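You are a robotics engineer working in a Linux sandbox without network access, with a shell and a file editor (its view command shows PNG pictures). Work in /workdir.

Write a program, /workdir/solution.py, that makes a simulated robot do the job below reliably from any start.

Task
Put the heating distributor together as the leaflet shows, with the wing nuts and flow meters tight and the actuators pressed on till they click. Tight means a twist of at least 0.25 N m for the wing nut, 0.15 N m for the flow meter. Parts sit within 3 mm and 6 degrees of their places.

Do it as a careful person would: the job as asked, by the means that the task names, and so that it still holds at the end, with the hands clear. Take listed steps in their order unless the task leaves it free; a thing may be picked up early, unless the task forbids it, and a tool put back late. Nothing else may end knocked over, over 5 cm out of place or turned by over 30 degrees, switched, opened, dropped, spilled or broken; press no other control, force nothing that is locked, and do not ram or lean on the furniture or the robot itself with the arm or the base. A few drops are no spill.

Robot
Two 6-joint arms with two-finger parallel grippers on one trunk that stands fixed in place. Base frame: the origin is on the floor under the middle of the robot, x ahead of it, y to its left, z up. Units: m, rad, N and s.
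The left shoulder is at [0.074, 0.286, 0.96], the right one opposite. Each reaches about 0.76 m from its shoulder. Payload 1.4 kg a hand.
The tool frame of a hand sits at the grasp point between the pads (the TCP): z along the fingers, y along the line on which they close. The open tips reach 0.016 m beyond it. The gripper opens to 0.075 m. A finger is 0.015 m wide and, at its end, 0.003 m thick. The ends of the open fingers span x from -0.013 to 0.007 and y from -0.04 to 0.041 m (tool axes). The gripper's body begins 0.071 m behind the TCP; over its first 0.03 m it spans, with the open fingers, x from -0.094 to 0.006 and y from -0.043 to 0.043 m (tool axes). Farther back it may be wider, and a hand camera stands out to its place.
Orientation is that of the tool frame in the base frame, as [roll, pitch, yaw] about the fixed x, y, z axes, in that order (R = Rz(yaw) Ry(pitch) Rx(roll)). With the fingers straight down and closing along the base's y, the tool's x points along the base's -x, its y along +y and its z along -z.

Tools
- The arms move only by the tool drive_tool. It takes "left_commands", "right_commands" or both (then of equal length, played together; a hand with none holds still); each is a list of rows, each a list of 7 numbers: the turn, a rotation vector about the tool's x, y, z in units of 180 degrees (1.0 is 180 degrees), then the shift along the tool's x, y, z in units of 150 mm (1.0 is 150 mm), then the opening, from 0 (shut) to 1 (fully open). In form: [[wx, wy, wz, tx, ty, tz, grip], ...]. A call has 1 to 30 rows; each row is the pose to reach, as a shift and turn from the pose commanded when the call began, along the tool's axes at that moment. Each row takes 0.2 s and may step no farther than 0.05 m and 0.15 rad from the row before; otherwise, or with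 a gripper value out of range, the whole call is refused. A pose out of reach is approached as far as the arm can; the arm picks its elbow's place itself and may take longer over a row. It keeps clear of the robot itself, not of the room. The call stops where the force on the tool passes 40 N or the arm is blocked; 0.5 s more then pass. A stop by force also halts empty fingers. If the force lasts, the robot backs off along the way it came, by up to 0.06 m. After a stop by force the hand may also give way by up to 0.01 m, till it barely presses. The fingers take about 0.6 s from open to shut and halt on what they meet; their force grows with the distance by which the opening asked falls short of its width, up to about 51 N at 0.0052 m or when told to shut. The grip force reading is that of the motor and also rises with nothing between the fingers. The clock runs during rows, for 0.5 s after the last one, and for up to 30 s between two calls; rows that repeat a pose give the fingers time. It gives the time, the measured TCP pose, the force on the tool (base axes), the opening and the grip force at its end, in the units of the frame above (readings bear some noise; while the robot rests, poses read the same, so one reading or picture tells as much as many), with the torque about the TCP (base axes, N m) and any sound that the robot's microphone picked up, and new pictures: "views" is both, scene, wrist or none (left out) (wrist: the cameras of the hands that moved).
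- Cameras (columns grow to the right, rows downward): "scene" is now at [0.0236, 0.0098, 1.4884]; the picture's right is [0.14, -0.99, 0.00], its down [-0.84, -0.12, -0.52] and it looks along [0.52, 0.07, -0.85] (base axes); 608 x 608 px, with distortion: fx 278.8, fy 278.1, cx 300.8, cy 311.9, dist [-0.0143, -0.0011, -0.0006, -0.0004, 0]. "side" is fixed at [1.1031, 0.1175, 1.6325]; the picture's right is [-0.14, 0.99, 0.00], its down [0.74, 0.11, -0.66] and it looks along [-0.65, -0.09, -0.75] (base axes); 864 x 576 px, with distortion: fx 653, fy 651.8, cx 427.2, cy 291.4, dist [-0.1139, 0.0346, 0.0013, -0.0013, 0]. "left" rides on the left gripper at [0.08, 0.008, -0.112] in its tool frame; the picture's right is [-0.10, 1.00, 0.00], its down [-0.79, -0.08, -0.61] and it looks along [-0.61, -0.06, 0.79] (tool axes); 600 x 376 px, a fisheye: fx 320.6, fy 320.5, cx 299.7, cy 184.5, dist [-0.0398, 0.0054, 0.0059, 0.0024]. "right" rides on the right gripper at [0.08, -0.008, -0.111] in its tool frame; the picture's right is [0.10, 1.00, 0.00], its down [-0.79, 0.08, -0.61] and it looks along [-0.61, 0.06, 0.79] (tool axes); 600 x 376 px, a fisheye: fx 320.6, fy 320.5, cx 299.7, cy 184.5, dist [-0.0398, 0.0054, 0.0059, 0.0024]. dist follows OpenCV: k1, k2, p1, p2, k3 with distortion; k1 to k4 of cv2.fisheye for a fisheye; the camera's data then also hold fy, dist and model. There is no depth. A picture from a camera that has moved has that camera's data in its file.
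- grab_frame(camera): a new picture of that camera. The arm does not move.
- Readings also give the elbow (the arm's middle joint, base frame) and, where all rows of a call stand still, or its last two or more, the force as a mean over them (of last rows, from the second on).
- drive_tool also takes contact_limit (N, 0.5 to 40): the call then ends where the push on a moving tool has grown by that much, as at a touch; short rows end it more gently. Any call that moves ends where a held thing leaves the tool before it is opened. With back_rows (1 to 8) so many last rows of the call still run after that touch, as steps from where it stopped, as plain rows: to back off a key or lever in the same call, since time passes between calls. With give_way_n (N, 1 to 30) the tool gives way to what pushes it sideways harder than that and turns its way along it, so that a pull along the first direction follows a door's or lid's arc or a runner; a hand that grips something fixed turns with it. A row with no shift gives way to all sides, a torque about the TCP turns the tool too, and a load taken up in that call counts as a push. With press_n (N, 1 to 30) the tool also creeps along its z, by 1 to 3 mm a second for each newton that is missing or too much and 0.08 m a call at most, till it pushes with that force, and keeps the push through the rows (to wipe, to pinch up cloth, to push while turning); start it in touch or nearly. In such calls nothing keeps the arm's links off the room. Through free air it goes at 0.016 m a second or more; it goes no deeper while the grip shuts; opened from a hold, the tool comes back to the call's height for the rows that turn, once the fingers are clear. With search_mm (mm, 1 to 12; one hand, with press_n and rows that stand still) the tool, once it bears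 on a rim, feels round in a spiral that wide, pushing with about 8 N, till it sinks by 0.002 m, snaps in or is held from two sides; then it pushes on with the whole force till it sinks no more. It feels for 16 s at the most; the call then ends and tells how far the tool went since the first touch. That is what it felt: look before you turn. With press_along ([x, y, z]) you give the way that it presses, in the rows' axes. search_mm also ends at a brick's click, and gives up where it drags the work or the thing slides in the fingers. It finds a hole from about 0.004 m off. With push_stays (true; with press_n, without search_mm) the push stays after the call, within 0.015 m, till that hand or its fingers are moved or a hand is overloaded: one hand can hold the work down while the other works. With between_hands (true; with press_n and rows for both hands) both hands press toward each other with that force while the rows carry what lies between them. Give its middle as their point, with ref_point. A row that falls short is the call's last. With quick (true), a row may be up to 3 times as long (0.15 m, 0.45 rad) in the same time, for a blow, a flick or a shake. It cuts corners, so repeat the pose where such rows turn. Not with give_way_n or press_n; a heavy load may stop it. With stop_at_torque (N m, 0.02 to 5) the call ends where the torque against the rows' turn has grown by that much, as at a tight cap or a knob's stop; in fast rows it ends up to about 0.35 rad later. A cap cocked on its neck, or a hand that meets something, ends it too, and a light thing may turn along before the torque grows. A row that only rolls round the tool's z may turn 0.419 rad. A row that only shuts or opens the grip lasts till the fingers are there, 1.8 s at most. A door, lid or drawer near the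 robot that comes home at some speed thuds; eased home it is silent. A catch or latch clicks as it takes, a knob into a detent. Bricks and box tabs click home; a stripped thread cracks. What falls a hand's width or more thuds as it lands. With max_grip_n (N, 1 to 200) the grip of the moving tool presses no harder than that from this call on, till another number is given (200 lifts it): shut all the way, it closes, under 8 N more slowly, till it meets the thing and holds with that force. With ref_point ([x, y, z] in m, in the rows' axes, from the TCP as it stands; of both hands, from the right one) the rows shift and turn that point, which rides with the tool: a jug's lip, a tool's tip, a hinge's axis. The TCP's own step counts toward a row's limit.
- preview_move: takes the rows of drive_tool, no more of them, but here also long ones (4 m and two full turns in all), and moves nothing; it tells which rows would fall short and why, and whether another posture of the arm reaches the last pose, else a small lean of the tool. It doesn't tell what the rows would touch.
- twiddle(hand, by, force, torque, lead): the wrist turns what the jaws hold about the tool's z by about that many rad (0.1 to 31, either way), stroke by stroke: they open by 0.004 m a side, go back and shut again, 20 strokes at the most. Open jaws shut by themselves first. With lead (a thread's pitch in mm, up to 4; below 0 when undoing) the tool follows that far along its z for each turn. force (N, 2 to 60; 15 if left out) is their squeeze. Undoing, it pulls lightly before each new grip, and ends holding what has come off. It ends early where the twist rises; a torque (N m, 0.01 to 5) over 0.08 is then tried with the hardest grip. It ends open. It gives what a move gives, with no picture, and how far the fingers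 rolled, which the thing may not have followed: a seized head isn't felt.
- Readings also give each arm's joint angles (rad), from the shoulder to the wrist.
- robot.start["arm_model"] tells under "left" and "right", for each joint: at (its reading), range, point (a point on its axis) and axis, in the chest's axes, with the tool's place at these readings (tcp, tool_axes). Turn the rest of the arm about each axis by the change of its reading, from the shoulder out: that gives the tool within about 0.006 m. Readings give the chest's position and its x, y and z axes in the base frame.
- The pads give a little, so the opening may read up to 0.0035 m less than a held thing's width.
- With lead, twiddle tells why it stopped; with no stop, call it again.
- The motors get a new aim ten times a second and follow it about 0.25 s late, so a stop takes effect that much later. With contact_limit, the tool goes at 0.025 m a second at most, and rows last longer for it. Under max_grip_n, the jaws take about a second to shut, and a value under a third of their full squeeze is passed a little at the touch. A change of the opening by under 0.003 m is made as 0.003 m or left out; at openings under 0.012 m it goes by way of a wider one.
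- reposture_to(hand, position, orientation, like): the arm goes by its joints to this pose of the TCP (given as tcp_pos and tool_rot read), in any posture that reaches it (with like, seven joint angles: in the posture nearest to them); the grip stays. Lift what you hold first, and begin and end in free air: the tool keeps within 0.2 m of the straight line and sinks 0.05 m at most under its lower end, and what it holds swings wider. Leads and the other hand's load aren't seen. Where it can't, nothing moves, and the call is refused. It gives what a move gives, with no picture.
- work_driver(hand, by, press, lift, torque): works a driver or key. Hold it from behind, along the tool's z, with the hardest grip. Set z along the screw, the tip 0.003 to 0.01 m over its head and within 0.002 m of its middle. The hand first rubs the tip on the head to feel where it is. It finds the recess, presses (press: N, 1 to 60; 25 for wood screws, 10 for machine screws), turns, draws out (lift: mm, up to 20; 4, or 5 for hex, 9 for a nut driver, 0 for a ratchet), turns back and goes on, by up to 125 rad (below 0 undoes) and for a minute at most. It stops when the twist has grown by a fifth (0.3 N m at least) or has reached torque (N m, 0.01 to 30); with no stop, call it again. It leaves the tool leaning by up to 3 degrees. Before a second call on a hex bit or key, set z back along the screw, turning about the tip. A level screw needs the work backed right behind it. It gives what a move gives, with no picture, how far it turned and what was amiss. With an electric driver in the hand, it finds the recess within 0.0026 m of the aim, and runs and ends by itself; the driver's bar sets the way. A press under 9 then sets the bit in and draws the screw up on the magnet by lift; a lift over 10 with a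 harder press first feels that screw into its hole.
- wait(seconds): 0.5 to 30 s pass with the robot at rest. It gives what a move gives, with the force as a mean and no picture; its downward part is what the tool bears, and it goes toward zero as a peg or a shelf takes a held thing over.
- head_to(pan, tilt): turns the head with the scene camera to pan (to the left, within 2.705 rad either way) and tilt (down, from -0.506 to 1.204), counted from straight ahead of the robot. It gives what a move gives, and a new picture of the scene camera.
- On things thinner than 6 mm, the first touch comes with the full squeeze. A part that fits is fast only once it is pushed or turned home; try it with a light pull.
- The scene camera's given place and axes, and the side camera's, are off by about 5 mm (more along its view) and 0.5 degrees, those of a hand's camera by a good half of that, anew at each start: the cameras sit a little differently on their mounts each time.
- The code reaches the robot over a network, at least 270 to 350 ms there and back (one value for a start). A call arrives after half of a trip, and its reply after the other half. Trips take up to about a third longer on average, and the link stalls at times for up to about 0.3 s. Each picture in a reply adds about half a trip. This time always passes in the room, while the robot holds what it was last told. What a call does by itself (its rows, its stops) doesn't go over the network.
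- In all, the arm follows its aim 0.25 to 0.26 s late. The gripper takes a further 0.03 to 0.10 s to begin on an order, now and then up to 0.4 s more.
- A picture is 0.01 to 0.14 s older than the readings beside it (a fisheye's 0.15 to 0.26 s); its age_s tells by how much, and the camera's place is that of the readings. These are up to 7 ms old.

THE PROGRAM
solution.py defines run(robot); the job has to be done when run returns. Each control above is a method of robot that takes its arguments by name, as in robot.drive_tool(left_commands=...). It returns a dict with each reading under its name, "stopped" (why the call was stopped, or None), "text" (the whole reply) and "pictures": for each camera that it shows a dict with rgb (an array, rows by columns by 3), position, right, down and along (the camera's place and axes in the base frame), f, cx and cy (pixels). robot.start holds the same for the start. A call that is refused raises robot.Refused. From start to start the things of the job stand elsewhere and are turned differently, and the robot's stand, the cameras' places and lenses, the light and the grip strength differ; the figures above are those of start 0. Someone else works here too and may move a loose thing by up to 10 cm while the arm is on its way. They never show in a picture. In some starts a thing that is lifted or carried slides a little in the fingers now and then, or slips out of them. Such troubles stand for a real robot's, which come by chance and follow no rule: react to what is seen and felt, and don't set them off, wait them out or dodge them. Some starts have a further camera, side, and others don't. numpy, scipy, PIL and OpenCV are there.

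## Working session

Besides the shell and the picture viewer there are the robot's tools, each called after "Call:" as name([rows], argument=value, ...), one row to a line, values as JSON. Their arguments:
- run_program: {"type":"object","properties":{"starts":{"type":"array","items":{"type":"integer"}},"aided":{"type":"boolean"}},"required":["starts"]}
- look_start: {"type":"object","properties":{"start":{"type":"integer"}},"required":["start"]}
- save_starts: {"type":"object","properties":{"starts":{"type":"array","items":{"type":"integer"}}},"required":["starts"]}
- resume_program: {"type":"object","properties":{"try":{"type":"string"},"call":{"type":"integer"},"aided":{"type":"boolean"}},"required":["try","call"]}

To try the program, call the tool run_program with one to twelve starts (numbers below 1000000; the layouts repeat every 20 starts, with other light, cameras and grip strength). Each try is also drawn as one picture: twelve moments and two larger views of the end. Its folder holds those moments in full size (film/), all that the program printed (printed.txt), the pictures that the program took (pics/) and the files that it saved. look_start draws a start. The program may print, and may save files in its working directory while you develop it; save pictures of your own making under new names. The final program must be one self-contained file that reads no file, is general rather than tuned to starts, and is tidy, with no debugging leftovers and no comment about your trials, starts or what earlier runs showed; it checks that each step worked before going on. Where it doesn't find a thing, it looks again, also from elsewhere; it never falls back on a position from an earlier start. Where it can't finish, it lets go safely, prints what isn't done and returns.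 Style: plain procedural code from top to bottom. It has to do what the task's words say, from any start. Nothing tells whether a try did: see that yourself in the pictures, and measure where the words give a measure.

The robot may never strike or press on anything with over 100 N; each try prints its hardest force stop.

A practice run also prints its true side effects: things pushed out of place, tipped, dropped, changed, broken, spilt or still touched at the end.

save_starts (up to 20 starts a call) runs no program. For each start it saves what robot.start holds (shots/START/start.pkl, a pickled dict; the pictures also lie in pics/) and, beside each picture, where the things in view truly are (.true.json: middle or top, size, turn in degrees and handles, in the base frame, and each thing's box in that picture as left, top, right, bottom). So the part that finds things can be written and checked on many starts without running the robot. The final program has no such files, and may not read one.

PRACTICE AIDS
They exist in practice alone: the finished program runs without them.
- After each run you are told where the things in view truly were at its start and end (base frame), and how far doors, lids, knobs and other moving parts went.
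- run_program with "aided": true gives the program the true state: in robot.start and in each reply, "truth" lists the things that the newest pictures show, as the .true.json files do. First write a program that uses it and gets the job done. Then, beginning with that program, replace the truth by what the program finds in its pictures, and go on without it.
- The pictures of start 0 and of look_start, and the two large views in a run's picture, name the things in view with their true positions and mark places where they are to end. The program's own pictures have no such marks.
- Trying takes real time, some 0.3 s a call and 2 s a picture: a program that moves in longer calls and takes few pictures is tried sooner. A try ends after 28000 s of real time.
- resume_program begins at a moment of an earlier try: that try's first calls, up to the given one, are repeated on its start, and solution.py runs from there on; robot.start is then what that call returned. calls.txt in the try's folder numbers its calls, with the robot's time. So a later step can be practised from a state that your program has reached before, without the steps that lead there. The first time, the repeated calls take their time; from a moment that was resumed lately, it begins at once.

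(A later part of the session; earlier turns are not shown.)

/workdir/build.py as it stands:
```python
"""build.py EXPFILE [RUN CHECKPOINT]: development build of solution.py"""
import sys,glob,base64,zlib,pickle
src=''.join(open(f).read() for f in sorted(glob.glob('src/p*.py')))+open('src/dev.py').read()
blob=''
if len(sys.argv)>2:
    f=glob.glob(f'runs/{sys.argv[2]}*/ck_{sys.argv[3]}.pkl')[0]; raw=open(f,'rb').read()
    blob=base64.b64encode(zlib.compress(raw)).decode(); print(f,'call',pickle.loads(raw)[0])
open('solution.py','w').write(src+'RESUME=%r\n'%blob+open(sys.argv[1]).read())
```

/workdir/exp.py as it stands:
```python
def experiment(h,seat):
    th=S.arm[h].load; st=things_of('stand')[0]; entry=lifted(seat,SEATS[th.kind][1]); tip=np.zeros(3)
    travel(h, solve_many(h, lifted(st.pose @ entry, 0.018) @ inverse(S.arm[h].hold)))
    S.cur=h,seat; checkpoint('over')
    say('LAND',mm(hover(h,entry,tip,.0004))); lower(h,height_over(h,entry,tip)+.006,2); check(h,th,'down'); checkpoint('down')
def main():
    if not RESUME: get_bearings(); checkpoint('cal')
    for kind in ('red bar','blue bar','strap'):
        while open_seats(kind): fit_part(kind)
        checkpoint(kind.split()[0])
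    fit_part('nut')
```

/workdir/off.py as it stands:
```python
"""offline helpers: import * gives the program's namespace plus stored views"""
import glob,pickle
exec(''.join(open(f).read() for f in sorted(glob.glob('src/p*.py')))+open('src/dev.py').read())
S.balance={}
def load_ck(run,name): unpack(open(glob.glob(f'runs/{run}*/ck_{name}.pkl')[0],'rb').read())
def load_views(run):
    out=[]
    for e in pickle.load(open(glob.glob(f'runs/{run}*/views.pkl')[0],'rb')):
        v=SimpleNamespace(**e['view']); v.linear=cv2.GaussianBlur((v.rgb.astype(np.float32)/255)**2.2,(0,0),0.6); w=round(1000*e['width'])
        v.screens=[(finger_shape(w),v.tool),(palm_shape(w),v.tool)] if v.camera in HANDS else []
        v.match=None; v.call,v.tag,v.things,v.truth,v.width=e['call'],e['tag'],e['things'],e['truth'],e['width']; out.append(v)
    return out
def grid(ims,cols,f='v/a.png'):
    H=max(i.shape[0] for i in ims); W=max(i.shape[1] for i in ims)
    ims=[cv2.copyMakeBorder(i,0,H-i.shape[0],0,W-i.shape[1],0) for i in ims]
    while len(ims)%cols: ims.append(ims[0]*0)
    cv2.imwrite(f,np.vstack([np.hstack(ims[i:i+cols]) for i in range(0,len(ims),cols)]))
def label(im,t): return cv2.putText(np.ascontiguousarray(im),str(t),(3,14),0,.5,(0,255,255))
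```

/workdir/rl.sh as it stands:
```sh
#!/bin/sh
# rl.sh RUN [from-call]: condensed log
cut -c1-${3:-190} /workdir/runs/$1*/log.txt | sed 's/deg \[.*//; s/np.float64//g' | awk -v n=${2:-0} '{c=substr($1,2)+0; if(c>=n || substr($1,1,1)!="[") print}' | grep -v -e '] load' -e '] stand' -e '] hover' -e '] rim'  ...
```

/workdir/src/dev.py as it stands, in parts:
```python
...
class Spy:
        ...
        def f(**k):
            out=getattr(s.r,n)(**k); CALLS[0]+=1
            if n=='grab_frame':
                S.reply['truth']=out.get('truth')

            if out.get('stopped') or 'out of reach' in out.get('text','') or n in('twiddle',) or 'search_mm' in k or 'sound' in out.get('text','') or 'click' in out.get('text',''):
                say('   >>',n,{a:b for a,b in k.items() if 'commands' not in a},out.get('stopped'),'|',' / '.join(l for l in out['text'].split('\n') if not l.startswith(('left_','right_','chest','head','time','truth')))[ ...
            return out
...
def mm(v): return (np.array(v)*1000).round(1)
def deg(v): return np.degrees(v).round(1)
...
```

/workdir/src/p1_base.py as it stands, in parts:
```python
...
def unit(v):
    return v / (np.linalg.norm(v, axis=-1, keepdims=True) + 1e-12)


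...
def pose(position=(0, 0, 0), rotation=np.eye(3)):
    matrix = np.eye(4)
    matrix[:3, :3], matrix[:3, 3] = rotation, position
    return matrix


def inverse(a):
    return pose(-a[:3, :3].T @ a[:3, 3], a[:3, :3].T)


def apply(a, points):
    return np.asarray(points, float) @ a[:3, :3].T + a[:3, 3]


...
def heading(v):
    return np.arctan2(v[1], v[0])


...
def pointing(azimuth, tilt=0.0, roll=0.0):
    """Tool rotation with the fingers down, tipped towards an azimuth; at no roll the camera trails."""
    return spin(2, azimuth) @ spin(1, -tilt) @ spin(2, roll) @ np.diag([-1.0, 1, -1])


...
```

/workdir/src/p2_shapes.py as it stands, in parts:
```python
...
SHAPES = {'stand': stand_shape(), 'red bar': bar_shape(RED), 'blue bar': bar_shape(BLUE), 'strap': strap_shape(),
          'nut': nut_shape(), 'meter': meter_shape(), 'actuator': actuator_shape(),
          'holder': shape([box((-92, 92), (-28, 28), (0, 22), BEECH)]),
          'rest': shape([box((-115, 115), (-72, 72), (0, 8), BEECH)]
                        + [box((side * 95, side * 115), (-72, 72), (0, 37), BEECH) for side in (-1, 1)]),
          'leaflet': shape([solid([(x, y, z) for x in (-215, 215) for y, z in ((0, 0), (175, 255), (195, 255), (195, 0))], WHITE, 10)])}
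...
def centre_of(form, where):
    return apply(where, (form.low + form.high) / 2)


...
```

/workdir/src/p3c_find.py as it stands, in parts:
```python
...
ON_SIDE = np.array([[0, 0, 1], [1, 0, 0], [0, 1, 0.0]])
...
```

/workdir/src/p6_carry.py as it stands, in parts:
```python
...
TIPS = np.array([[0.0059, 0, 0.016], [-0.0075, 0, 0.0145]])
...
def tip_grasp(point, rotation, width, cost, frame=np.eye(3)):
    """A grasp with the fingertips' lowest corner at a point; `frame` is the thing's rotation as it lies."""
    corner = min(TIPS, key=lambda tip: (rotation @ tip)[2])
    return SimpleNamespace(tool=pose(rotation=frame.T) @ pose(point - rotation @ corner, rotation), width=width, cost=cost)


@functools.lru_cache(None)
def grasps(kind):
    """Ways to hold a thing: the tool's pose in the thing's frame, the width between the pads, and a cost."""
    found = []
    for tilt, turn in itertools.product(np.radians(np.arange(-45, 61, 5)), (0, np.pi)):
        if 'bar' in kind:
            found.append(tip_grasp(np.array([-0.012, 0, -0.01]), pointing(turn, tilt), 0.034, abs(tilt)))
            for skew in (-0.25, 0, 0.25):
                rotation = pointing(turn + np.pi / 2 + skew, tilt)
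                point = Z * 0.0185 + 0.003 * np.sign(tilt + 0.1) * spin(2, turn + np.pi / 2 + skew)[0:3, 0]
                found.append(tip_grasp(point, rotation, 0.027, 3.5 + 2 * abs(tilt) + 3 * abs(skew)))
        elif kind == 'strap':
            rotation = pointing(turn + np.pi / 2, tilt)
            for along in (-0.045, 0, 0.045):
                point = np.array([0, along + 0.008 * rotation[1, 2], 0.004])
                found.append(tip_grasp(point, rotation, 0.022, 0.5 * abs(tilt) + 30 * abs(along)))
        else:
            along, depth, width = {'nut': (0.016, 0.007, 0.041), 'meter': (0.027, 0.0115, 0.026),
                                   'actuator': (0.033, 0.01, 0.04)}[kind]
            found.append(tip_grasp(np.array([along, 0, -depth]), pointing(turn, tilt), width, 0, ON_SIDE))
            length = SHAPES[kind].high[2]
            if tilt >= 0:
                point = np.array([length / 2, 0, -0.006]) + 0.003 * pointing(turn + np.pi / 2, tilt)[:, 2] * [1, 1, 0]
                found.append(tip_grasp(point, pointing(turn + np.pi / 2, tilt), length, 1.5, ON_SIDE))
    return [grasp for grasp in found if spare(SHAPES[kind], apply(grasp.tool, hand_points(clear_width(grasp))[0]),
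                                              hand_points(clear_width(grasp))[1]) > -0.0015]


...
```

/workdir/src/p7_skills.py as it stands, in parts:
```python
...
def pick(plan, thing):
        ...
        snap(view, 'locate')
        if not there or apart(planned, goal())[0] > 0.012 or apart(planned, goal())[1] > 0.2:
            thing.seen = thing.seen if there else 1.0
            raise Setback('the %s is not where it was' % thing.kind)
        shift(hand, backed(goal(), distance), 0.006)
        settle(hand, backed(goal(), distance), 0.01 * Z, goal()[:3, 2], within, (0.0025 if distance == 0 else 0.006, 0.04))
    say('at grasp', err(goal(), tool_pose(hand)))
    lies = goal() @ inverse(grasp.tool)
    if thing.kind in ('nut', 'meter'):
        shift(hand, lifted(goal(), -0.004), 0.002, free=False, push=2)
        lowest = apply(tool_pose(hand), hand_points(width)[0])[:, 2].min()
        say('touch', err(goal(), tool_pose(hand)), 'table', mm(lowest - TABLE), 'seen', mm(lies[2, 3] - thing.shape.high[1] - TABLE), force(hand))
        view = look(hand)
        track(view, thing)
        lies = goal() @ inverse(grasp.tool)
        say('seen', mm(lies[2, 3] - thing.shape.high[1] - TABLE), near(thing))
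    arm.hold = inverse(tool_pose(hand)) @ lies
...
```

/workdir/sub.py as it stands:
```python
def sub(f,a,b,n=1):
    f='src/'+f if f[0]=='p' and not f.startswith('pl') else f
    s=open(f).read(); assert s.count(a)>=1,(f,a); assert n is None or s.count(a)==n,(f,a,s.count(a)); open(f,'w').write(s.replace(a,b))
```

View /workdir/v/a.png

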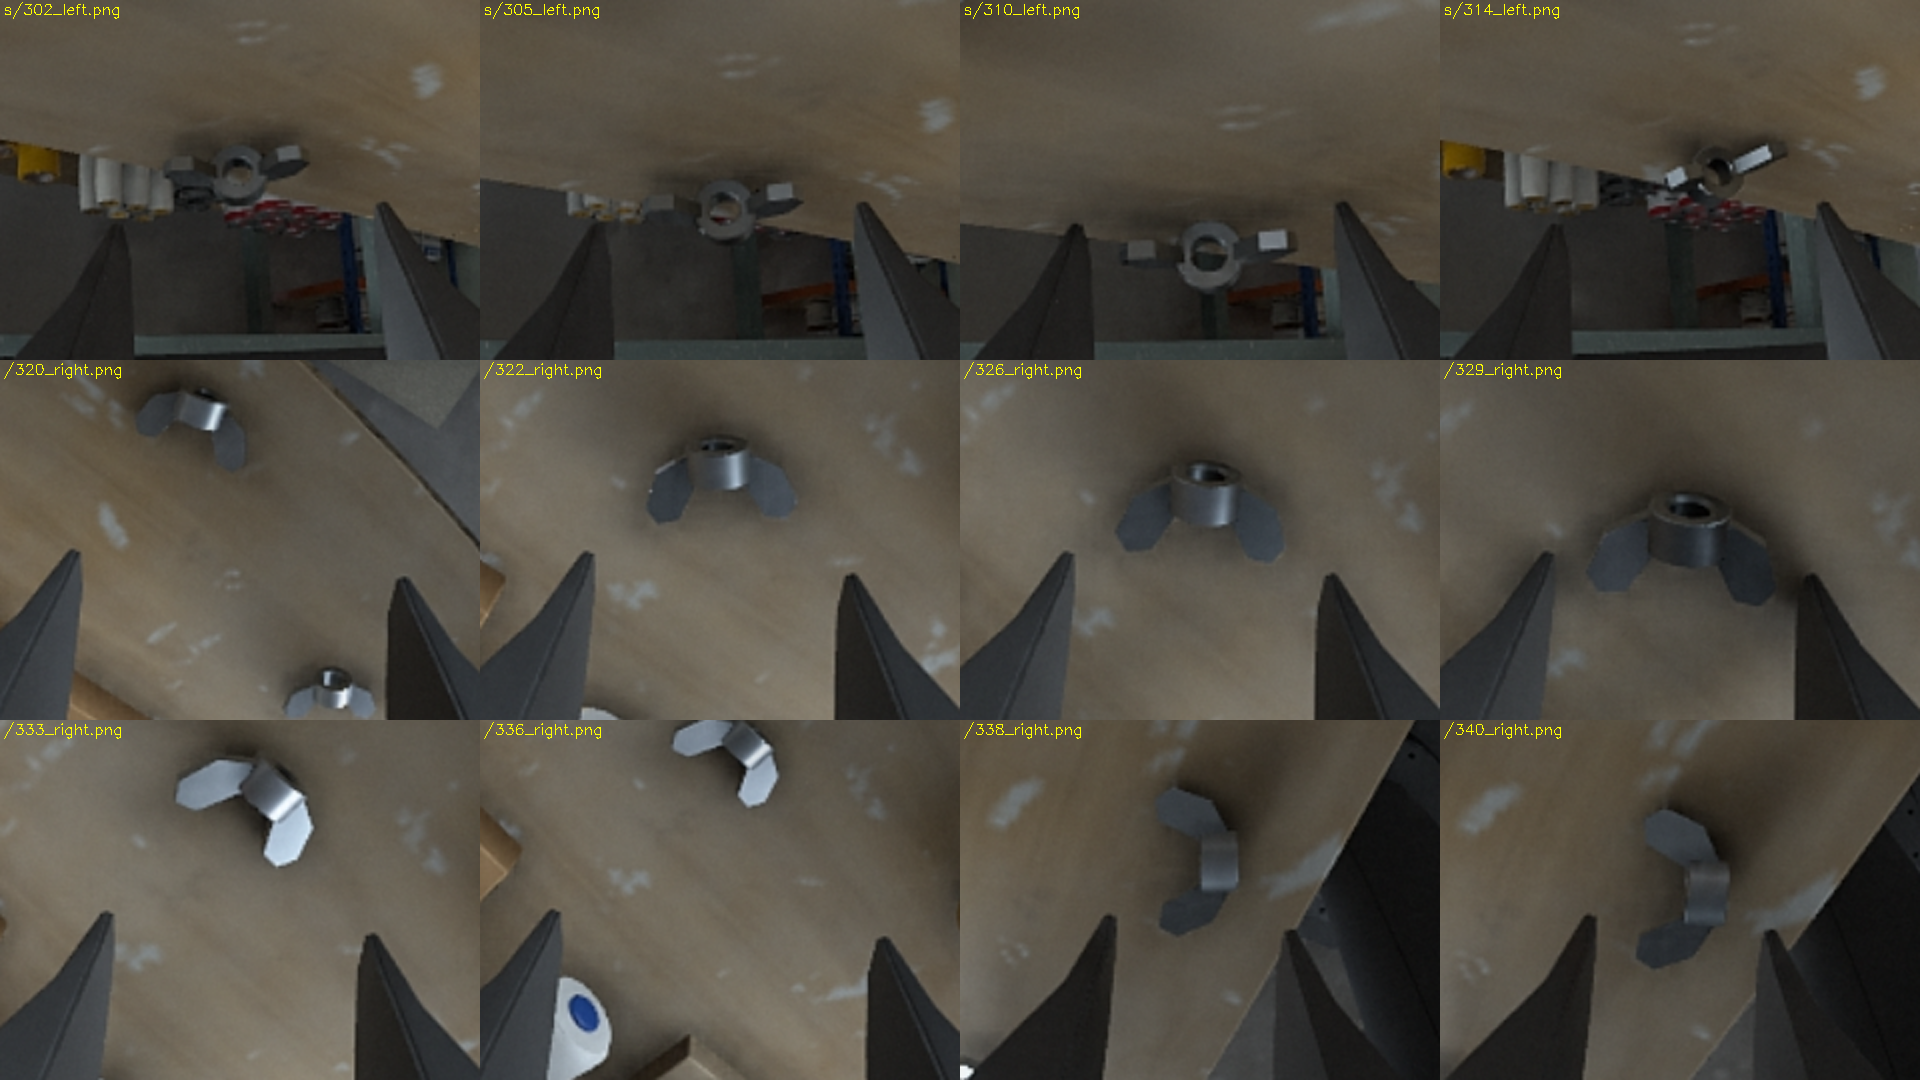

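```bash
cd /workdir
python3 - <<'E'
from sub import sub
sub('p6_carry.py','''@functools.lru_cache(None)
def grasps(kind):''','''def pad_grasp(contact, rotation, depth, width, cost, frame=np.eye(3)):
    """A grasp with a point well inside the pads, and the fingertips `depth` below it."""
    down = -rotation[2]
    spots = [np.array([x, 0, ((TIPS @ down).max() - depth - x * down[0]) / down[2]]) for x in np.arange(0.003, -0.009, -0.001)]
    spot = max(spots, key=lambda p: min(0.006, 0.0062 - p[0], 0.0153 + 0.11 * p[0] - p[2], 0.81 * p[0] - 0.585 * p[2] + 0.0146))
    return SimpleNamespace(tool=pose(rotation=frame.T) @ pose(contact - rotation @ spot, rotation), width=width, cost=cost)


@functools.lru_cache(None)
def grasps(kind):''')
sub('p6_carry.py','''found.append(tip_grasp(np.array([along, 0, -depth]), pointing(turn, tilt), width, 0, ON_SIDE))''','''found.append(pad_grasp(X * along, pointing(turn, tilt), depth, width, 0, ON_SIDE))''')
sub('p6_carry.py',"""'nut': (0.016, 0.007, 0.041), 'meter': (0.027, 0.0115, 0.026)""","""'nut': (0.0165, 0.007, 0.041), 'meter': (0.026, 0.009, 0.026)""")
sub('p7_skills.py',"if thing.kind in ('nut', 'meter'):","if thing.kind == 'nut':")
E
python3 -c "
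from off import *
for k in ('nut','meter','actuator'):
  for g in grasps(k):
    if g.cost==0 and abs(g.tool[2,0])>0 : print(k, mm(apply(inverse(g.tool),[0,0,{'nut':.0165,'meter':.026,'actuator':.033}[k]])), g.tool[:3,2].round(2), end=' | ')
  print()
" | cut -c1-1800; python3 build.py exp.py 033 strap
```

```text
nut [-4.   0.   8.1] [ 0.   -0.71 -0.71] | nut [-4.  -0.   8.1] [-0.   -0.71  0.71] | nut [-4.   0.   8.3] [ 0.   -0.77 -0.64] | nut [-4.   0.   8.3] [-0.   -0.77  0.64] | nut [-4.   0.   8.4] [ 0.   -0.82 -0.57] | nut [-4.   0.   8.4] [-0.   -0.82  0.57] | nut [-4.   0.   8.4] [ 0.   -0.87 -0.5 ] | nut [-4.   0.   8.4] [-0.   -0.87  0.5 ] | nut [-3.   0.   8.9] [ 0.   -0.91 -0.42] | nut [-3.   0.   8.9] [-0.   -0.91  0.42] | nut [-2.   0.   9.1] [ 0.   -0.94 -0.34] | nut [-2.   0.   9.1] [-0.   -0.94  0.34] | nut [0.  0.  9.3] [ 0.   -0.97 -0.26] | nut [0.  0.  9.3] [-0.   -0.97  0.26] | nut [-0.   0.   8.7] [ 0.   -0.98 -0.17] | nut [0.  0.  8.7] [-0.   -0.98  0.17] | nut [0.  0.  8.5] [ 0.   -1.   -0.09] | nut [0.  0.  8.5] [-0.   -1.    0.09] | nut [0. 0. 9.] [ 0. -1.  0.] | nut [0. 0. 9.] [ 0. -1.  0.] | nut [0.  0.  9.5] [ 0.   -1.    0.09] | nut [ 0.  -0.   9.5] [ 0.   -1.   -0.09] | nut [0.  0.  9.9] [ 0.   -0.98  0.17] | nut [0.  0.  9.9] [ 0.   -0.98 -0.17] | nut [ 1.   0.  10.1] [ 0.   -0.97  0.26] | nut [ 1.   0.  10.1] [ 0.   -0.97 -0.26] | nut [ 1.   0.  10.3] [ 0.   -0.94  0.34] | nut [ 1.   0.  10.3] [ 0.   -0.94 -0.34] | nut [ 1.   0.  10.6] [ 0.   -0.91  0.42] | nut [ 1.   0.  10.6] [ 0.   -0.91 -0.42] | nut [ 1.   0.  10.7] [ 0.   -0.87  0.5 ] | nut [ 1.   0.  10.7] [ 0.   -0.87 -0.5 ] | nut [ 1.   0.  10.9] [ 0.   -0.82  0.57] | nut [ 1.   0.  10.9] [ 0.   -0.82 -0.57] | nut [ 1.  0. 11.] [ 0.   -0.77  0.64] | nut [ 1. -0. 11.] [ 0.   -0.77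 -0.64] | nut [ 1.  0. 11.] [ 0.   -0.71  0.71] | nut [ 1.  0. 11.] [ 0.   -0.71 -0.71] | nut [ 1.   0.  10.9] [ 0.   -0.64  0.77] | nut [ 1.  -0.  10.9] [ 0.   -0.64 -0.77] | nut [ 1.   0.  10.8] [ 0.   -0.57  0.82] | nut [ 1.   0.  10.8] [ 0.   -0.57 -0.82] | nut [ 1.   0.  10.5] [ 0.   -0.5   0.87] | nut [ 1.   
meter [0.  0.  9.3] [ 0.   -0.71 -0.71] | meter [0.  0.  9.3] [-0.   -0.71  0.71] | meter [0. 0. 9.] [ 0.   -0.77 -0.64] | meter [0. 0. 9.] [-0.   -0.77  0.64] | meter [0.  0.  8.8] [ 0.   -0.82 -0.57] | meter [-0.   0.   8.8] [-0.   -0.82  0.57] | meter [0.  0.  8.4] [ 0.   -0.87 -0.5 ] | meter [0.  0.  8.4] [-0.   -0.87  0.5 ] | meter [-0.   0.   8.1] [ 0.   -0.91 -0.42] | meter [0.  0.  8.1] [-0.   -0.91  0.42] | meter [0.  0.  7.7] [ 0.   -0.94 -0.34] | meter [0.  0.  7.7] [-0.   -0.94  0.34] | meter [0.  0.  7.2] [ 0.   -0.97 -0.26] | meter [0.  0.  7.2] [-0.   -0.97  0.26] | meter [0.  0.  6.7] [ 0.   -0.98 -0.17] | meter [-0.   0.   6.7] [-0.   -0.98  0.17] | meter [0.  0.  6.4] [ 0.   -1.   -0.09] | meter [ 0.  -0.   6.4] [-0.   -1.    0.09] | meter [0. 0. 7.] [ 0. -1.  0.] | meter [0. 0. 7.] [ 0. -1.  0.] | meter [0.  0.  7.5] [ 0.   -1.    0.09] | meter [0.  0.  7.5] [ 0.   -1.   -0.09] | meter [0.  0.  7.9] [ 0.   -0.98  0.17] | meter [0.  0.  7.9] [ 0.   -0.98 -0.17] | meter [0.  0.  8.3] [ 0.   -0.97  0.26] | meter [0.  0.  8.3] [ 0.   -0.97 -0.26] | meter [0.  0.  8.6] [ 0.   -0.94  0.34] | meter [ 0.  -0.   8.6] [ 0.   -0.94 -0.34] | meter [0.  0.  8.8] [ 0.   -0.91  0.42] | meter [0.  0.  8.8] [ 0.   -0.91 -0.42] | meter [0. 0. 9.] [ 0.   -0.87  0.5 ] | meter [0. 0. 9.] [ 0.   -0.87 -0.5 ] | meter [0.  0.  9.1] [ 0.   -0.82  0.57] | meter [0.  0.  9.1] [ 0.   -0.82 -0.57] | meter [0.  0.  9.2] [ 0.   -0.77  0.64] | meter [ 0.  -0.   9.2] [ 0.   -0.77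 -0.64] | meter [0.  0.  9.2] [ 0.   -0.71  0.71] | meter [ 0.  -0.   9.2] [ 0.   -0.71 -0.71] | meter [0. 0. 9.] [ 0.   -0.64  0.77] | meter [ 0. -0.  9.] [ 0.   -0.64 -0.77] | meter [-0.   0.   8.7] [ 0.   -0.57  0.82] | meter [ 0.  -0.   8.7] [ 0.   -0.57 -0.82] | meter [-0.   0.   8.2] [ 0.   -0.5   0.87]
actuator [-0.   0.   7.9] [ 0.   -0.71 -0.71] | actuator [0.  0.  7.9] [-0.   -0.71  0.71] | actuator [0.  0.  7.7] [ 0.   -0.77 -0.64] | actuator [0.  0.  7.7] [-0.   -0.77  0.64] | actuator [-0.   0.   7.5] [ 0.   -0.82 -0.57] | actuator [0.  0.  7.5] [-0.   -0.82  0.57] | actuator [0.  0.  7.3] [ 0.   -0.87 -0.5 ] | actuator [-0.   0.   7.3] [-0.   -0.87  0.5 ] | actuator [-0.  0.  7.] [ 0.   -0.91 -0.42] | actuator [0. 0. 7.] [-0.   -0.91  0.42] | actuator [0.  0.  6.6] [ 0.   -0.94 -0.34] | actuator [0.  0.  6.6] [-0.   -0.94  0.34] | actuator [0.  0.  6.2] [ 0.   -0.97 -0.26] | actuator [0.  0.  6.2] [-0.   -0.97  0.26] | actuator [-0.   0.   5.7] [ 0.   -0.98 -0.17] | actuator [0.  0.  5.7] [-0.   -0.98  0.17] | actuator [0.  0.  5.4] [ 0.   -1.   -0.09] | actuator [-0.   0.   5.4] [-0.   -1.    0.09] | actuator [0. 0. 6.] [ 0. -1.  0.] | actuator [0. 0. 6.] [ 0. -1.  0.] | actuator [0.  0.  6.5] [ 0.   -1.    0.09] | actuator [-0.   0.   6.5] [ 0.   -1.   -0.09] | actuator [-0.   0.   6.9] [ 0.   -0.98  0.17] | actuator [0.  0.  6.9] [ 0.   -0.98 -0.17] | actuator [0.  0.  7.2] [ 0.   -0.97  0.26] | actuator [0.  0.  7.2] [ 0.   -0.97 -0.26] | actuator [0.  0.  7.5] [ 0.   -0.94  0.34] | actuator [-0.   0.   7.5] [ 0.   -0.94 -0.34] | actuator [0.  0.  7.7] [ 0.   -0.91  0.42] | actuator [-0.   0.   7.7] [ 0.   -0.91 -0.42] | actuator [0.  0.  7.9] [ 0.   -0.87  0.5 ] | actuator [0.  0.  7.9] [ 0.   -0.87 -0.5 ] | actuator [0.  0.  7.9] [ 0.   -0.82  0.57] |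 actuator [0.  0.  7.9] [ 0.   -0.82 -0.57] | actuator [-0.   0.   7.9] [ 0.   -0.77  0.64] | actuator [0.  0.  7.9] [ 0.   -0.77 -0.64] | actuator [-0.   0.   7.8] [ 0.   -0.71  0.71] | actuator [0.  0.  7.8] [ 0.   -0.71 -0.71] | actuator [0.  0.  7.5] [ 0.   -0.64  0.77] | actuator [0.  0.  7.5] [ 0.   -0.
runs/033_start13/ck_strap.pkl call 258
```

Call:
resume_program(try="033_start13", call=258, aided=true)

```text
start 13: the program ran to its end; ended at 787 s after 99 calls; force stops 0; side effects: hm nut1 is still touched; hm strap1 is still touched; picture: runs/034_start13/film.png
truly, at the start (base frame, m): distributor stand middle [0.513, 0.208, 0.793], turned -86.0 degrees; red flow bar middle [0.561, 0.444, 0.788], turned -10.0 degrees; blue return bar middle [0.575, 0.531, 0.788], turned -10.0 degrees; clamp strap middle [0.361, 0.302, 0.747], turned 8.0 degrees; clamp strap middle [0.371, 0.128, 0.747], turned -6.0 degrees; wing nut middle [0.346, -0.008, 0.748], turned 133.0 degrees; wing nut middle [0.288, -0.12, 0.748], turned 139.0 degrees; flow meter middle [0.602, -0.189, 0.753], turned -52.0 degrees; valve actuator middle [0.471, -0.303, 0.76], turned 84.0 degrees; flow meter middle [0.277, 0.101, 0.753], turned 142.0 degrees; valve actuator middle [0.569, 0.002, 0.76], turned 1.0 degrees; flow meter middle [0.572, -0.261, 0.753], turned 148.0 degrees; valve actuator middle [0.466, 0.021, 0.76], turned -3.0 degrees; thumb screw middle [0.35, -0.395, 0.762], turned -90.0 degrees; thumb screw middle [0.35, -0.437, 0.762], turned -90.0 degrees; thumb screw middle [0.35, -0.479, 0.762], turned -90.0 degrees
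truly, at the end (base frame, m): distributor stand middle [0.513, 0.208, 0.793], turned -86.0 degrees; red flow bar middle [0.566, 0.229, 0.804], turned -86.0 degrees; blue return bar middle [0.457, 0.22, 0.804], turned -86.0 degrees; clamp strap middle [0.524, 0.103, 0.843], turned 93.0 degrees; clamp strap middle [0.509, 0.312, 0.845], turned 94.0 degrees; wing nut middle [0.346, -0.008, 0.748], turned 133.0 degrees; wing nut middle [0.51, 0.306, 0.863], turned 19.0 degrees; flow meter middle [0.602, -0.189, 0.753], turned -52.0 degrees; valve actuator middle [0.471, -0.303, 0.76], turned 84.0 degrees; flow meter middle [0.277, 0.101, 0.753], turned 142.0 degrees; valve actuator middle [0.569, 0.002, 0.76], turned 1.0 degrees; flow meter middle [0.572, -0.261, 0.753], turned 148.0 degrees; valve actuator middle [0.466, 0.021, 0.76], turned -3.0 degrees; bar rest middle [0.585, 0.485, 0.76], turned -10.0 degrees; distributor leaflet middle [0.749, 0.121, 0.873], turned -86.0 degrees; thumb screw middle [0.35, -0.521, 0.762], turned -90.0 degrees
```

```bash
cd /workdir && ./rl.sh 034 258 200 | head -70
```

```text
[258 t511] checkpoint red
[258 t511] checkpoint blue
[258 t511] checkpoint strap
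[258 t511] plan nut left 1 0.0 0.041 45.0 cam True [0.5057 0.3126 0.8466] 4.0
[261 t522] track nut 0.55 0.49 62 [ 1.7 -1.6  0.8] mm [-0.2  0.1  0.3] deg
[265 t528] track nut 0.44 0.35 50 [-0.4  0.2 -0. ] mm [-0.1  0.   0.6] deg
[269 t536] touch [ 1.6 -1.2 -0.7] mm [-0.2 -0.7 -0.1] deg table 1.2 seen 1.3 ([-3.1, 4.3, 5.6], [0.14, 0.03, -0.07])
[270 t536] track nut 0.42 0.33 49 [-1.3 -0.2 -1. ] mm [-0.  -0.1 -0.3] deg
[270 t536] seen 0.3 ([0.288, -0.12, 0.748], 139.0, 90)
[271 t540] closed 0.0102 28.2 ([0.2, -0.6, -0.5], [0.03, 0.03, -0.05])
[272 t542] SETBACK the fingers missed the nut
[272 t542] plan nut left 1 0.0 0.041 45.0 cam True [0.5057 0.3126 0.8466] 4.0
[274 t544] track nut 0.18 0.10 20 [ 0.5 -1.8  2.1] mm [-0.  -0.2 -3.9] deg
[274 t544] SETBACK the nut is not where it was
[279 t563] locate nut 0.66 0.77 76 [ 5.  -8.5 -1.5] mm [  0.4   0.  -31.2] deg
[279 t563] plan nut right 2 0.0 0.041 5.0 cam True [ 0.295  -0.3006  0.7483] 8.0
[281 t567] track nut 0.56 0.76 65 [-0.3  0.5 -1.1] mm [ 0.   0.  -1.1] deg
[283 t570] track nut 0.45 0.74 52 [ 0.4  0.7 -0.8] mm [ 0.   0.1 -1.2] deg
[285 t575] touch [-0.2 -0.3  0.9] mm [-0.2  0.1  0.2] deg table -1.0 seen -3.1 ([1.8, -0.4, 9.3], [0.12, 0.04, 0.04])
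[286 t575] track nut 0.49 0.60 57 [ 1.6  0.5 -1.8] mm [ 0.   0.1 -0.7] deg
[286 t575] seen -4.9 ([0.295, -0.136, 0.748], 114.0, 90)
[287 t578] closed 0.0396 24.5 ([-1.2, -2.2, 0.6], [-0.01, -0.01, 0.03])
[295 t595] track nut 0.40 0.46 46 [-2.7  0.6  0.7] mm [-0.  -0.   7.8] deg
[295 t595] plan nut left 1 0.0 0.041 45.0 cam True [0.5057 0.3126 0.8466] 4.0
[299 t614] track nut 0.30 0.60 32 [-3.4 -1.8  0.6] mm [-0.   0.   2.8] deg
[302 t618] track nut 0.28 0.45 30 [-2.  -0.9  1.5] mm [-0. -0. -0.] deg
[302 t618] SETBACK the nut is not where it was
[306 t637] locate nut 0.46 0.41 50 [-0.6  2.  -0.2] mm [-0. -0. -3.] deg
[308 t643] locate nut 0.36 0.41 42 [4.4 2.3 0.1] mm [-0. -0. -1.] deg
[312 t658] locate nut 0.56 0.45 59 [ 3.4 -0.1 -0.6] mm [-0.   0.  10.4] deg
[312 t658] plan nut left 1 0.0 0.041 45.0 cam True [0.5057 0.3126 0.8466] 4.0
[316 t677] track nut 0.31 0.45 35 [0.8 0.5 1.3] mm [-0.   0.   1.1] deg
[319 t681] track nut 0.24 0.48 28 [-2.4 -1.7  1.2] mm [-0.1  0.1  1.3] deg
[319 t681] SETBACK the nut is not where it was
[323 t699] locate nut 0.52 0.43 55 [-0.7 -1.2 -1.5] mm [-0.1  0.  -1.3] deg
[325 t706] locate nut 0.41 0.41 48 [ 4.7 -1.5 -0.4] mm [-0.  -0.   1.8] deg
[330 t722] locate nut 0.56 0.46 59 [ 3.3 -2.4 -0.7] mm [-0.   0.1  7.7] deg
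[330 t722] plan nut left 1 0.0 0.041 45.0 cam True [0.5057 0.3126 0.8466] 4.0
[334 t741] track nut 0.35 0.49 40 [-0.2 -4.4  3.2] mm [0.  0.1 6.1] deg
[336 t744] track nut 0.35 0.46 40 [ 0.2 -0.6  0. ] mm [-0.1  0.1  3.8] deg
[340 t752] touch [-1.3  1.2 -1.8] mm [ 0.4  0.1 -0.1] deg table 1.6 seen 2.5 ([0.2, 0.6, 9.1], [0.19, -0.01, -0.08])
[341 t752] track nut 0.28 0.36 30 [-0.6 -0.7 -1.5] mm [-0.2  0.1  2.7] deg
[341 t752] seen 2.5 ([0.287, -0.288, 0.747], -174.0, 118)
[342 t756] closed 0.0396 31.9 ([-0.4, 1.9, 0.1], [-0.02, 0.06, 0.04])
[346 t771] checkpoint over
[355 t784]   lower 0.0 7.7 [-2.2, -1.1, 3.3]
[356 t786]   lower 2.0 5.8 [-3.9, -3.3, 3.8]
[357 t786] down [-100.     0.8  106.6] tilt [0.3 4.1] ([0.51, 0.306, 0.863], 19.0, 27) ([0.513, 0.208, 0.793], -86.0)
[357 t786] checkpoint down
```

View /workdir/runs/034_start13/film.png

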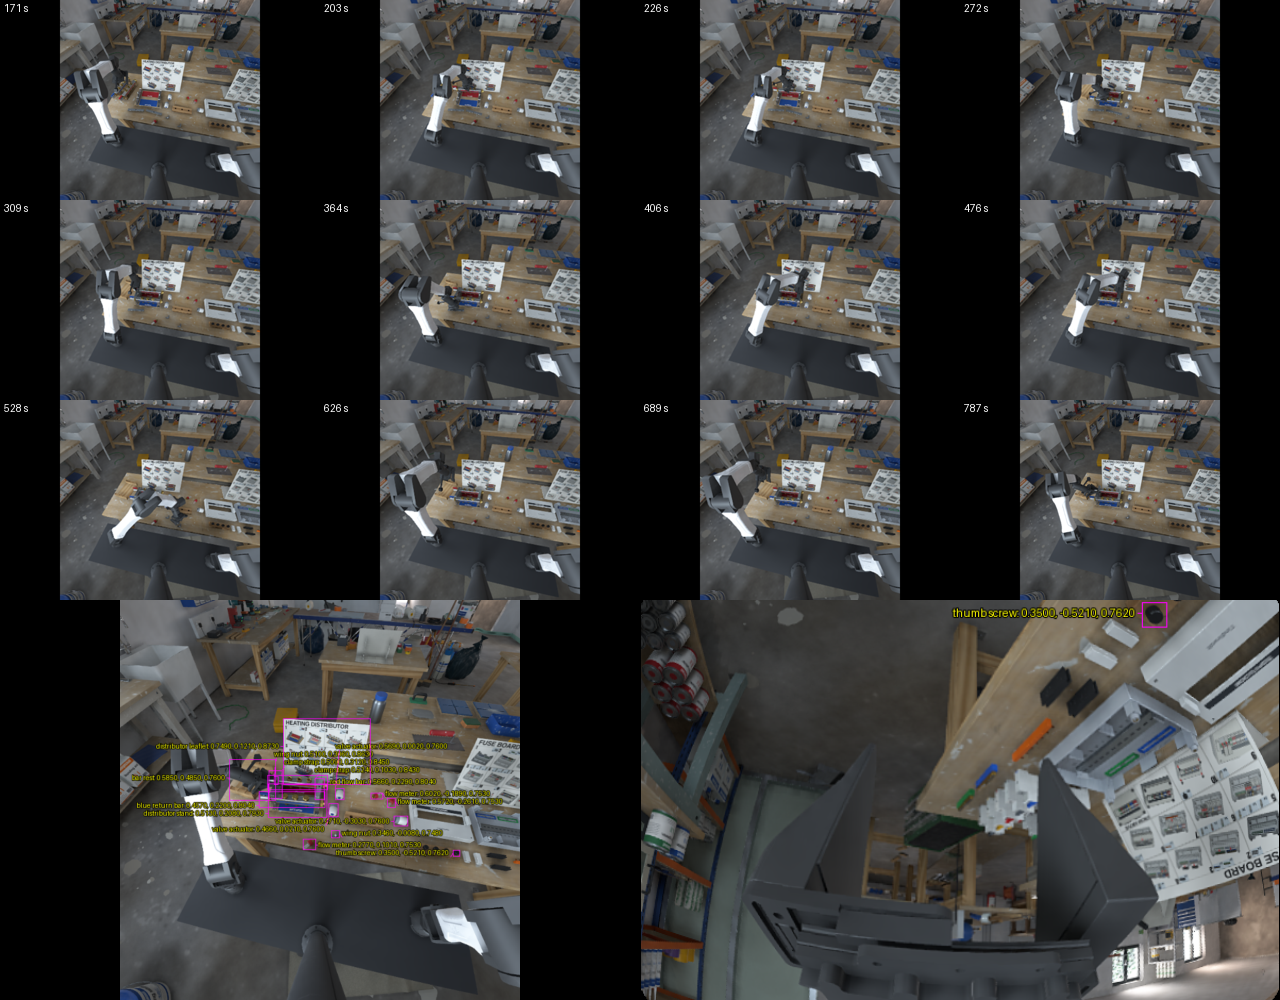

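```bash
cd /workdir && cat > q1.py <<'E'
from off import *
for run in sys.argv[1:]:
  for v in load_views(run):
    for k,P in v.things:
        if k=='nut':
            c=centre_of(SHAPES[k],P)
            T=[t for t in v.truth or [] if t['name']=='wing nut' and np.linalg.norm(np.array(t['centre'])-c)<.03]
            if T and np.linalg.norm(c-v.pose[:3,3])<.3:
                d=c-T[0]['centre']; s=unit(c-v.pose[:3,3]); h=unit(s*[1,1,0])
                print(run,v.call,v.tag,v.camera,'dist %.0f elev %.0f'%(1000*np.linalg.norm(c-v.pose[:3,3]),deg(np.arcsin(-s[2]))),'err',mm(d),'along/lat',mm([d@h,d@np.cross(Z,h)]),'yaw',deg(heading(P[:3,0])),T[0]['yaw'],T[0]['tilt'])
E
python3 q1.py 031 033 034
```

```text
031 12 cal left dist 289 elev 48 err [1.9 9.4 0.3] along/lat [-9.6  0.9] yaw 116.7 133.0 90
031 16 cal left dist 211 elev 26 err [1.9 9.4 0.3] along/lat [-7.8  5.7] yaw 116.7 133.0 90
031 26 cal right dist 235 elev 53 err [4.1 6.3 0.3] along/lat [-7.4  1.3] yaw 136.7 139.0 90
031 26 cal right dist 188 elev 85 err [1.9 9.4 0.3] along/lat [-9.4  1.9] yaw 116.7 133.0 90
031 28 cal right dist 293 elev 54 err [1.9 9.4 0.3] along/lat [ 2.4 -9.3] yaw 116.7 133.0 90
031 30 cal right dist 232 elev 41 err [4.1 6.3 0.3] along/lat [-7.5  0.1] yaw 136.7 139.0 90
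031 30 cal right dist 160 elev 72 err [1.9 9.4 0.3] along/lat [-7.6 -5.9] yaw 116.7 133.0 90
031 32 cal right dist 248 elev 32 err [4.1 6.3 0.3] along/lat [-6.7  3.5] yaw 136.7 139.0 90
031 32 cal right dist 166 elev 52 err [1.9 9.4 0.3] along/lat [-8.1  5.1] yaw 116.7 133.0 90
031 34 cal right dist 168 elev 39 err [4.1 6.3 0.3] along/lat [-5.8 -4.7] yaw 136.7 139.0 90
031 34 cal right dist 146 elev 46 err [1.9 9.4 0.3] along/lat [ 5.6 -7.8] yaw 116.7 133.0 90
031 36 cal right dist 248 elev 70 err [1.9 9.4 0.3] along/lat [-9.4  1.9] yaw 116.7 133.0 90
031 38 cal right dist 244 elev 43 err [1.9 9.4 0.3] along/lat [-8.8  3.9] yaw 116.7 133.0 90
031 40 cal right dist 230 elev 53 err [4.1 6.3 0.3] along/lat [-7.5 -0.2] yaw 136.7 139.0 90
031 40 cal right dist 185 elev 83 err [1.9 9.4 0.3] along/lat [-1.7 -9.5] yaw 116.7 133.0 90
031 44 inspect right dist 267 elev 40 err [-0.8 -0.4  0.3] along/lat [0.5 0.7] yaw 136.3 139.0 90
031 46 inspect right dist 223 elev 71 err [0.6 0.5 0.8] along/lat [ 0.8 -0.1] yaw 138.9 139.0 90
031 46 inspect right dist 289 elev 47 err [0.4 3.1 0.8] along/lat [2.8 1.4] yaw 124.5 133.0 90
031 51 inspect left dist 299 elev 42 err [0.6 0.5 0.8] along/lat [-0.8  0.4] yaw 138.9 139.0 90
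031 51 inspect left dist 221 elev 64 err [0.4 3.1 0.8] along/lat [-3.1 -0.6] yaw 124.5 133.0 90
031 53 inspect left dist 287 elev 47 err [0.4 3.1 0.8] along/lat [-2.3  2.1] yaw 124.5 133.0 90
033 117 locate left dist 284 elev 28 err [0.4 3.1 0.8] along/lat [-3.1 -0.2] yaw 124.5 133.0 90
033 120 locate left dist 266 elev 25 err [0.4 3.1 0.8] along/lat [-3.1 -0.2] yaw 124.5 133.0 90
033 126 held left dist 271 elev 28 err [0.4 3.1 0.8] along/lat [-3.1 -0.2] yaw 124.5 133.0 90
033 170 hover left dist 221 elev 58 err [0.4 3.1 0.8] along/lat [-2.9 -1.1] yaw 124.5 133.0 90
033 172 hover left dist 213 elev 56 err [0.4 3.1 0.8] along/lat [-2.9 -1.1] yaw 124.5 133.0 90
033 175 down left dist 210 elev 55 err [0.4 3.1 0.8] along/lat [-2.9 -1.1] yaw 124.5 133.0 90
033 177 hover left dist 211 elev 55 err [0.4 3.1 0.8] along/lat [-2.9 -1.2] yaw 124.5 133.0 90
033 184 hover left dist 212 elev 56 err [0.4 3.1 0.8] along/lat [-2.9 -1.2] yaw 124.5 133.0 90
033 189 down left dist 209 elev 55 err [0.4 3.1 0.8] along/lat [-2.9 -1.2] yaw 124.5 133.0 90
033 191 hover left dist 211 elev 55 err [0.4 3.1 0.8] along/lat [-2.9 -1.2] yaw 124.5 133.0 90
033 198 hover left dist 211 elev 56 err [0.4 3.1 0.8] along/lat [-2.9 -1.1] yaw 124.5 133.0 90
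033 205 down left dist 209 elev 55 err [0.4 3.1 0.8] along/lat [-2.9 -1.1] yaw 124.5 133.0 90
033 207 hover left dist 212 elev 56 err [0.4 3.1 0.8] along/lat [-2.9 -1.1] yaw 124.5 133.0 90
033 209 hover left dist 212 elev 56 err [0.4 3.1 0.8] along/lat [-2.9 -1.2] yaw 124.5 133.0 90
033 213 down left dist 208 elev 55 err [0.4 3.1 0.8] along/lat [-2.9 -1.2] yaw 124.5 133.0 90
033 215 hover left dist 212 elev 56 err [0.4 3.1 0.8] along/lat [-2.9 -1.2] yaw 124.5 133.0 90
033 222 hover left dist 213 elev 56 err [0.4 3.1 0.8] along/lat [-2.9 -1.2] yaw 124.5 133.0 90
033 229 down left dist 208 elev 55 err [0.4 3.1 0.8] along/lat [-2.9 -1.2] yaw 124.5 133.0 90
033 231 hover left dist 211 elev 55 err [0.4 3.1 0.8] along/lat [-2.9 -1.2] yaw 124.5 133.0 90
033 235 hover left dist 210 elev 55 err [0.4 3.1 0.8] along/lat [-2.9 -1.2] yaw 124.5 133.0 90
033 238 hover left dist 210 elev 55 err [0.4 3.1 0.8] along/lat [-2.9 -1.3] yaw 124.5 133.0 90
033 246 hover left dist 215 elev 55 err [0.4 3.1 0.8] along/lat [-2.9 -1.3] yaw 124.5 133.0 90
033 249 hover left dist 215 elev 55 err [0.4 3.1 0.8] along/lat [-2.9 -1.3] yaw 124.5 133.0 90
033 252 down left dist 207 elev 53 err [0.4 3.1 0.8] along/lat [-2.9 -1.2] yaw 124.5 133.0 90
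033 258 placed left dist 225 elev 59 err [0.4 3.1 0.8] along/lat [-3. -1.] yaw 124.5 133.0 90
033 261 locate left dist 187 elev 19 err [ 2.3 -0.5  1.7] along/lat [-1.3  2. ] yaw 138.7 139.0 90
033 261 locate left dist 90 elev 42 err [0.4 3.1 0.8] along/lat [-1. -3.] yaw 124.5 133.0 90
033 264 locate left dist 169 elev 15 err [ 1.9 -0.2  2.2] along/lat [-1.2  1.5] yaw 139.8 139.0 90
033 264 locate left dist 73 elev 38 err [0.4 3.1 0.8] along/lat [-0.5 -3.1] yaw 124.5 133.0 90
033 272 locate left dist 188 elev 18 err [-5.1 12.3  0.3] along/lat [ -5.7 -12. ] yaw 140.5 114.0 90
033 272 locate left dist 87 elev 42 err [0.4 3.1 0.8] along/lat [-1.1 -2.9] yaw 124.5 133.0 90
033 277 inspect right dist 221 elev 72 err [ 2.   1.5 -1.3] along/lat [2.5 0.2] yaw 107.2 114.0 90
033 277 inspect right dist 284 elev 47 err [0.4 3.1 0.8] along/lat [2.8 1.4] yaw 124.5 133.0 90
033 279 locate right dist 185 elev 64 err [ 2.   1.5 -1.3] along/lat [-1.4  2. ] yaw 107.2 114.0 90
033 279 locate right dist 176 elev 68 err [0.  1.  0.6] along/lat [0.7 0.8] yaw 133.0 133.0 90
033 283 locate right dist 161 elev 62 err [ 2.   1.5 -1.3] along/lat [-1.6  1.9] yaw 107.2 114.0 90
033 283 locate right dist 156 elev 64 err [0.9 1.8 0.7] along/lat [1.9 0.6] yaw 133.4 133.0 90
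033 290 locate right dist 175 elev 65 err [ 2.   1.5 -1.3] along/lat [-1.6  1.9] yaw 107.2 114.0 90
033 290 locate right dist 173 elev 66 err [12.9 11.8 -0.3] along/lat [17.4 -1.9] yaw 133.1 97.0 90
033 292 inspect right dist 222 elev 71 err [ 2.   1.5 -1.3] along/lat [-1.7  1.8] yaw 107.2 114.0 90
033 292 inspect right dist 218 elev 76 err [ 1.1  1.4 -2.4] along/lat [ 1.8 -0. ] yaw 100.5 97.0 90
033 294 locate right dist 173 elev 65 err [3.5 0.8 4.8] along/lat [-0.5 -3.6] yaw 113.0 114.0 90
033 294 locate right dist 246 elev 42 err [ 1.1  1.4 -2.4] along/lat [ 1.5 -1. ] yaw 100.5 97.0 90
033 296 locate right dist 155 elev 62 err [ 4.6 -1.1  8.1] along/lat [-3.2 -3.5] yaw 113.2 114.0 90
033 296 locate right dist 233 elev 39 err [ 1.1  1.4 -2.4] along/lat [ 1.5 -1.1] yaw 100.5 97.0 90
033 308 locate left dist 186 elev 29 err [-0.1 -1.9  9. ] along/lat [0.7 1.8] yaw 113.6 148.0 90
033 308 locate left dist 170 elev 37 err [ 1.1  1.4 -2.4] along/lat [-0.2 -1.8] yaw 100.5 97.0 90
034 261 locate left dist 187 elev 19 err [ 2.3 -1.   1.5] along/lat [-0.8  2.4] yaw 139.2 139.0 90
034 261 locate left dist 91 elev 43 err [0.4 3.1 0.8] along/lat [-0.9 -3. ] yaw 124.5 133.0 90
034 265 locate left dist 169 elev 15 err [ 1.9 -0.8  1.5] along/lat [-0.7  1.9] yaw 139.8 139.0 90
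034 265 locate left dist 72 elev 38 err [0.4 3.1 0.8] along/lat [-0.5 -3.1] yaw 124.5 133.0 90
034 274 locate left dist 188 elev 19 err [-6.4 15.   0.5] along/lat [ -6.3 -15. ] yaw 139.5 114.0 90
034 274 locate left dist 90 elev 42 err [0.4 3.1 0.8] along/lat [-0.9 -3. ] yaw 124.5 133.0 90
034 279 inspect right dist 221 elev 73 err [ 1.8  1.7 -0.9] along/lat [2.4 0.6] yaw 108.3 114.0 90
034 279 inspect right dist 285 elev 47 err [0.4 3.1 0.8] along/lat [2.8 1.4] yaw 124.5 133.0 90
034 281 locate right dist 179 elev 71 err [ 1.5  2.  -2. ] along/lat [2.2 1.1] yaw 107.3 114.0 90
034 281 locate right dist 249 elev 42 err [0.4 3.1 0.8] along/lat [2.8 1.4] yaw 124.5 133.0 90
034 283 locate right dist 159 elev 67 err [ 2.   2.5 -2.8] along/lat [2.9 1.5] yaw 106.1 114.0 90
034 283 locate right dist 235 elev 37 err [0.4 3.1 0.8] along/lat [2.8 1.5] yaw 124.5 133.0 90
034 289 held right dist 147 elev 65 err [ 2.3  2.4 -3.6] along/lat [3.  1.3] yaw 105.3 115.0 90
034 289 held right dist 246 elev 41 err [0.4 3.1 0.8] along/lat [2.7 1.5] yaw 124.5 133.0 90
034 299 locate left dist 186 elev 18 err [-0.1 -3.4  2.5] along/lat [ 3.4 -0.4] yaw -169.3 -174.0 118
034 299 locate left dist 145 elev 23 err [0.4 3.1 0.8] along/lat [2.8 1.5] yaw 124.5 133.0 90
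034 302 locate left dist 166 elev 14 err [-0.1 -3.4  2.5] along/lat [ 3.4 -0.5] yaw -169.3 -174.0 118
034 302 locate left dist 156 elev 16 err [0.4 3.1 0.8] along/lat [2.8 1.4] yaw 124.5 133.0 90
034 306 inspect right dist 220 elev 72 err [-0.1 -3.4  2.5] along/lat [-0.5 -3.4] yaw -169.3 -174.0 118
034 308 inspect right dist 221 elev 72 err [-0.1 -3.4  2.5] along/lat [-3.4  0.4] yaw -169.3 -174.0 118
034 312 inspect right dist 222 elev 72 err [ 0.  -0.9  0.6] along/lat [-0.1 -0.9] yaw -172.9 -174.0 118
034 316 locate left dist 184 elev 18 err [ 0.6 -0.4  1.9] along/lat [0.5 0.5] yaw -171.8 -174.0 118
034 316 locate left dist 145 elev 23 err [0.4 3.1 0.8] along/lat [2.8 1.5] yaw 124.5 133.0 90
034 319 locate left dist 165 elev 14 err [ 0.6 -0.4  1.9] along/lat [0.5 0.5] yaw -171.8 -174.0 118
034 319 locate left dist 150 elev 16 err [0.4 3.1 0.8] along/lat [2.8 1.3] yaw 124.5 133.0 90
034 323 inspect right dist 221 elev 72 err [ 0.6 -0.4  1.9] along/lat [ 0.5 -0.5] yaw -171.8 -174.0 118
034 325 inspect right dist 220 elev 72 err [ 0.6 -0.4  1.9] along/lat [-0.5 -0.5] yaw -171.8 -174.0 118
034 330 inspect right dist 222 elev 72 err [-0.  -1.7  0.6] along/lat [-0.2 -1.7] yaw -173.4 -174.0 118
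034 334 locate left dist 187 elev 17 err [-1.4 -6.2  3.8] along/lat [ 6.1 -1.8] yaw -167.3 -174.0 118
034 334 locate left dist 144 elev 23 err [0.4 3.1 0.8] along/lat [2.8 1.4] yaw 124.5 133.0 90
034 336 locate left dist 166 elev 15 err [-1.9 -7.   3.8] along/lat [ 6.6 -3. ] yaw -163.5 -174.0 118
034 336 locate left dist 164 elev 16 err [0.4 3.1 0.8] along/lat [2.8 1.4] yaw 124.5 133.0 90
034 344 held left dist 152 elev 11 err [ 2.2 -6.6  3.9] along/lat [6.9 0.5] yaw -163.1 -174.0 116
034 344 held left dist 183 elev 18 err [0.4 3.1 0.8] along/lat [2.8 1.4] yaw 124.5 133.0 90
034 347 hover left dist 152 elev 81 err [-2.2  0.9 -5.3] along/lat [-1.9 -1.5] yaw 19.4 18.0 30
034 352 hover left dist 152 elev 79 err [-1.4  0.9 -4.9] along/lat [-1.5 -0.8] yaw 19.6 19.0 29
034 357 down left dist 152 elev 77 err [-1.9  1.1 -5.8] along/lat [-1.7 -1.3] yaw 19.7 19.0 27
```

```bash
cd /workdir && python3 -c "
from off import *
fs=sorted(glob.glob('runs/034*/pics/*.png'))
print([f[-14:] for f in fs])
ims=[label(cv2.resize((255*(cv2.imread(f)[80:220,200:400]/255)**.7).astype(np.uint8),None,fx=2.4,fy=2.4,interpolation=cv2.INTER_CUBIC),f[-14:]) for f in fs[1:4]+fs[6:10]+fs[-7:-2]]
grid(ims,4)
"
```

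```text
['s/300_left.png', 's/303_left.png', 's/308_left.png', 's/313_left.png', 's/317_left.png', '/323_right.png', '/325_right.png', '/327_right.png', '/330_right.png', '/333_right.png', '/340_right.png', 's/344_left.png', 's/347_left.png', '/352_right.png', '/354_right.png', '/356_scene.png', '/358_right.png', 's/362_left.png', 's/365_left.png', '/370_right.png', '/372_right.png', '/375_scene.png', '/377_right.png', 's/381_left.png', 's/383_left.png', 's/388_left.png', 's/392_left.png', 's/395_left.png', 's/400_left.png', 's/405_left.png']
```

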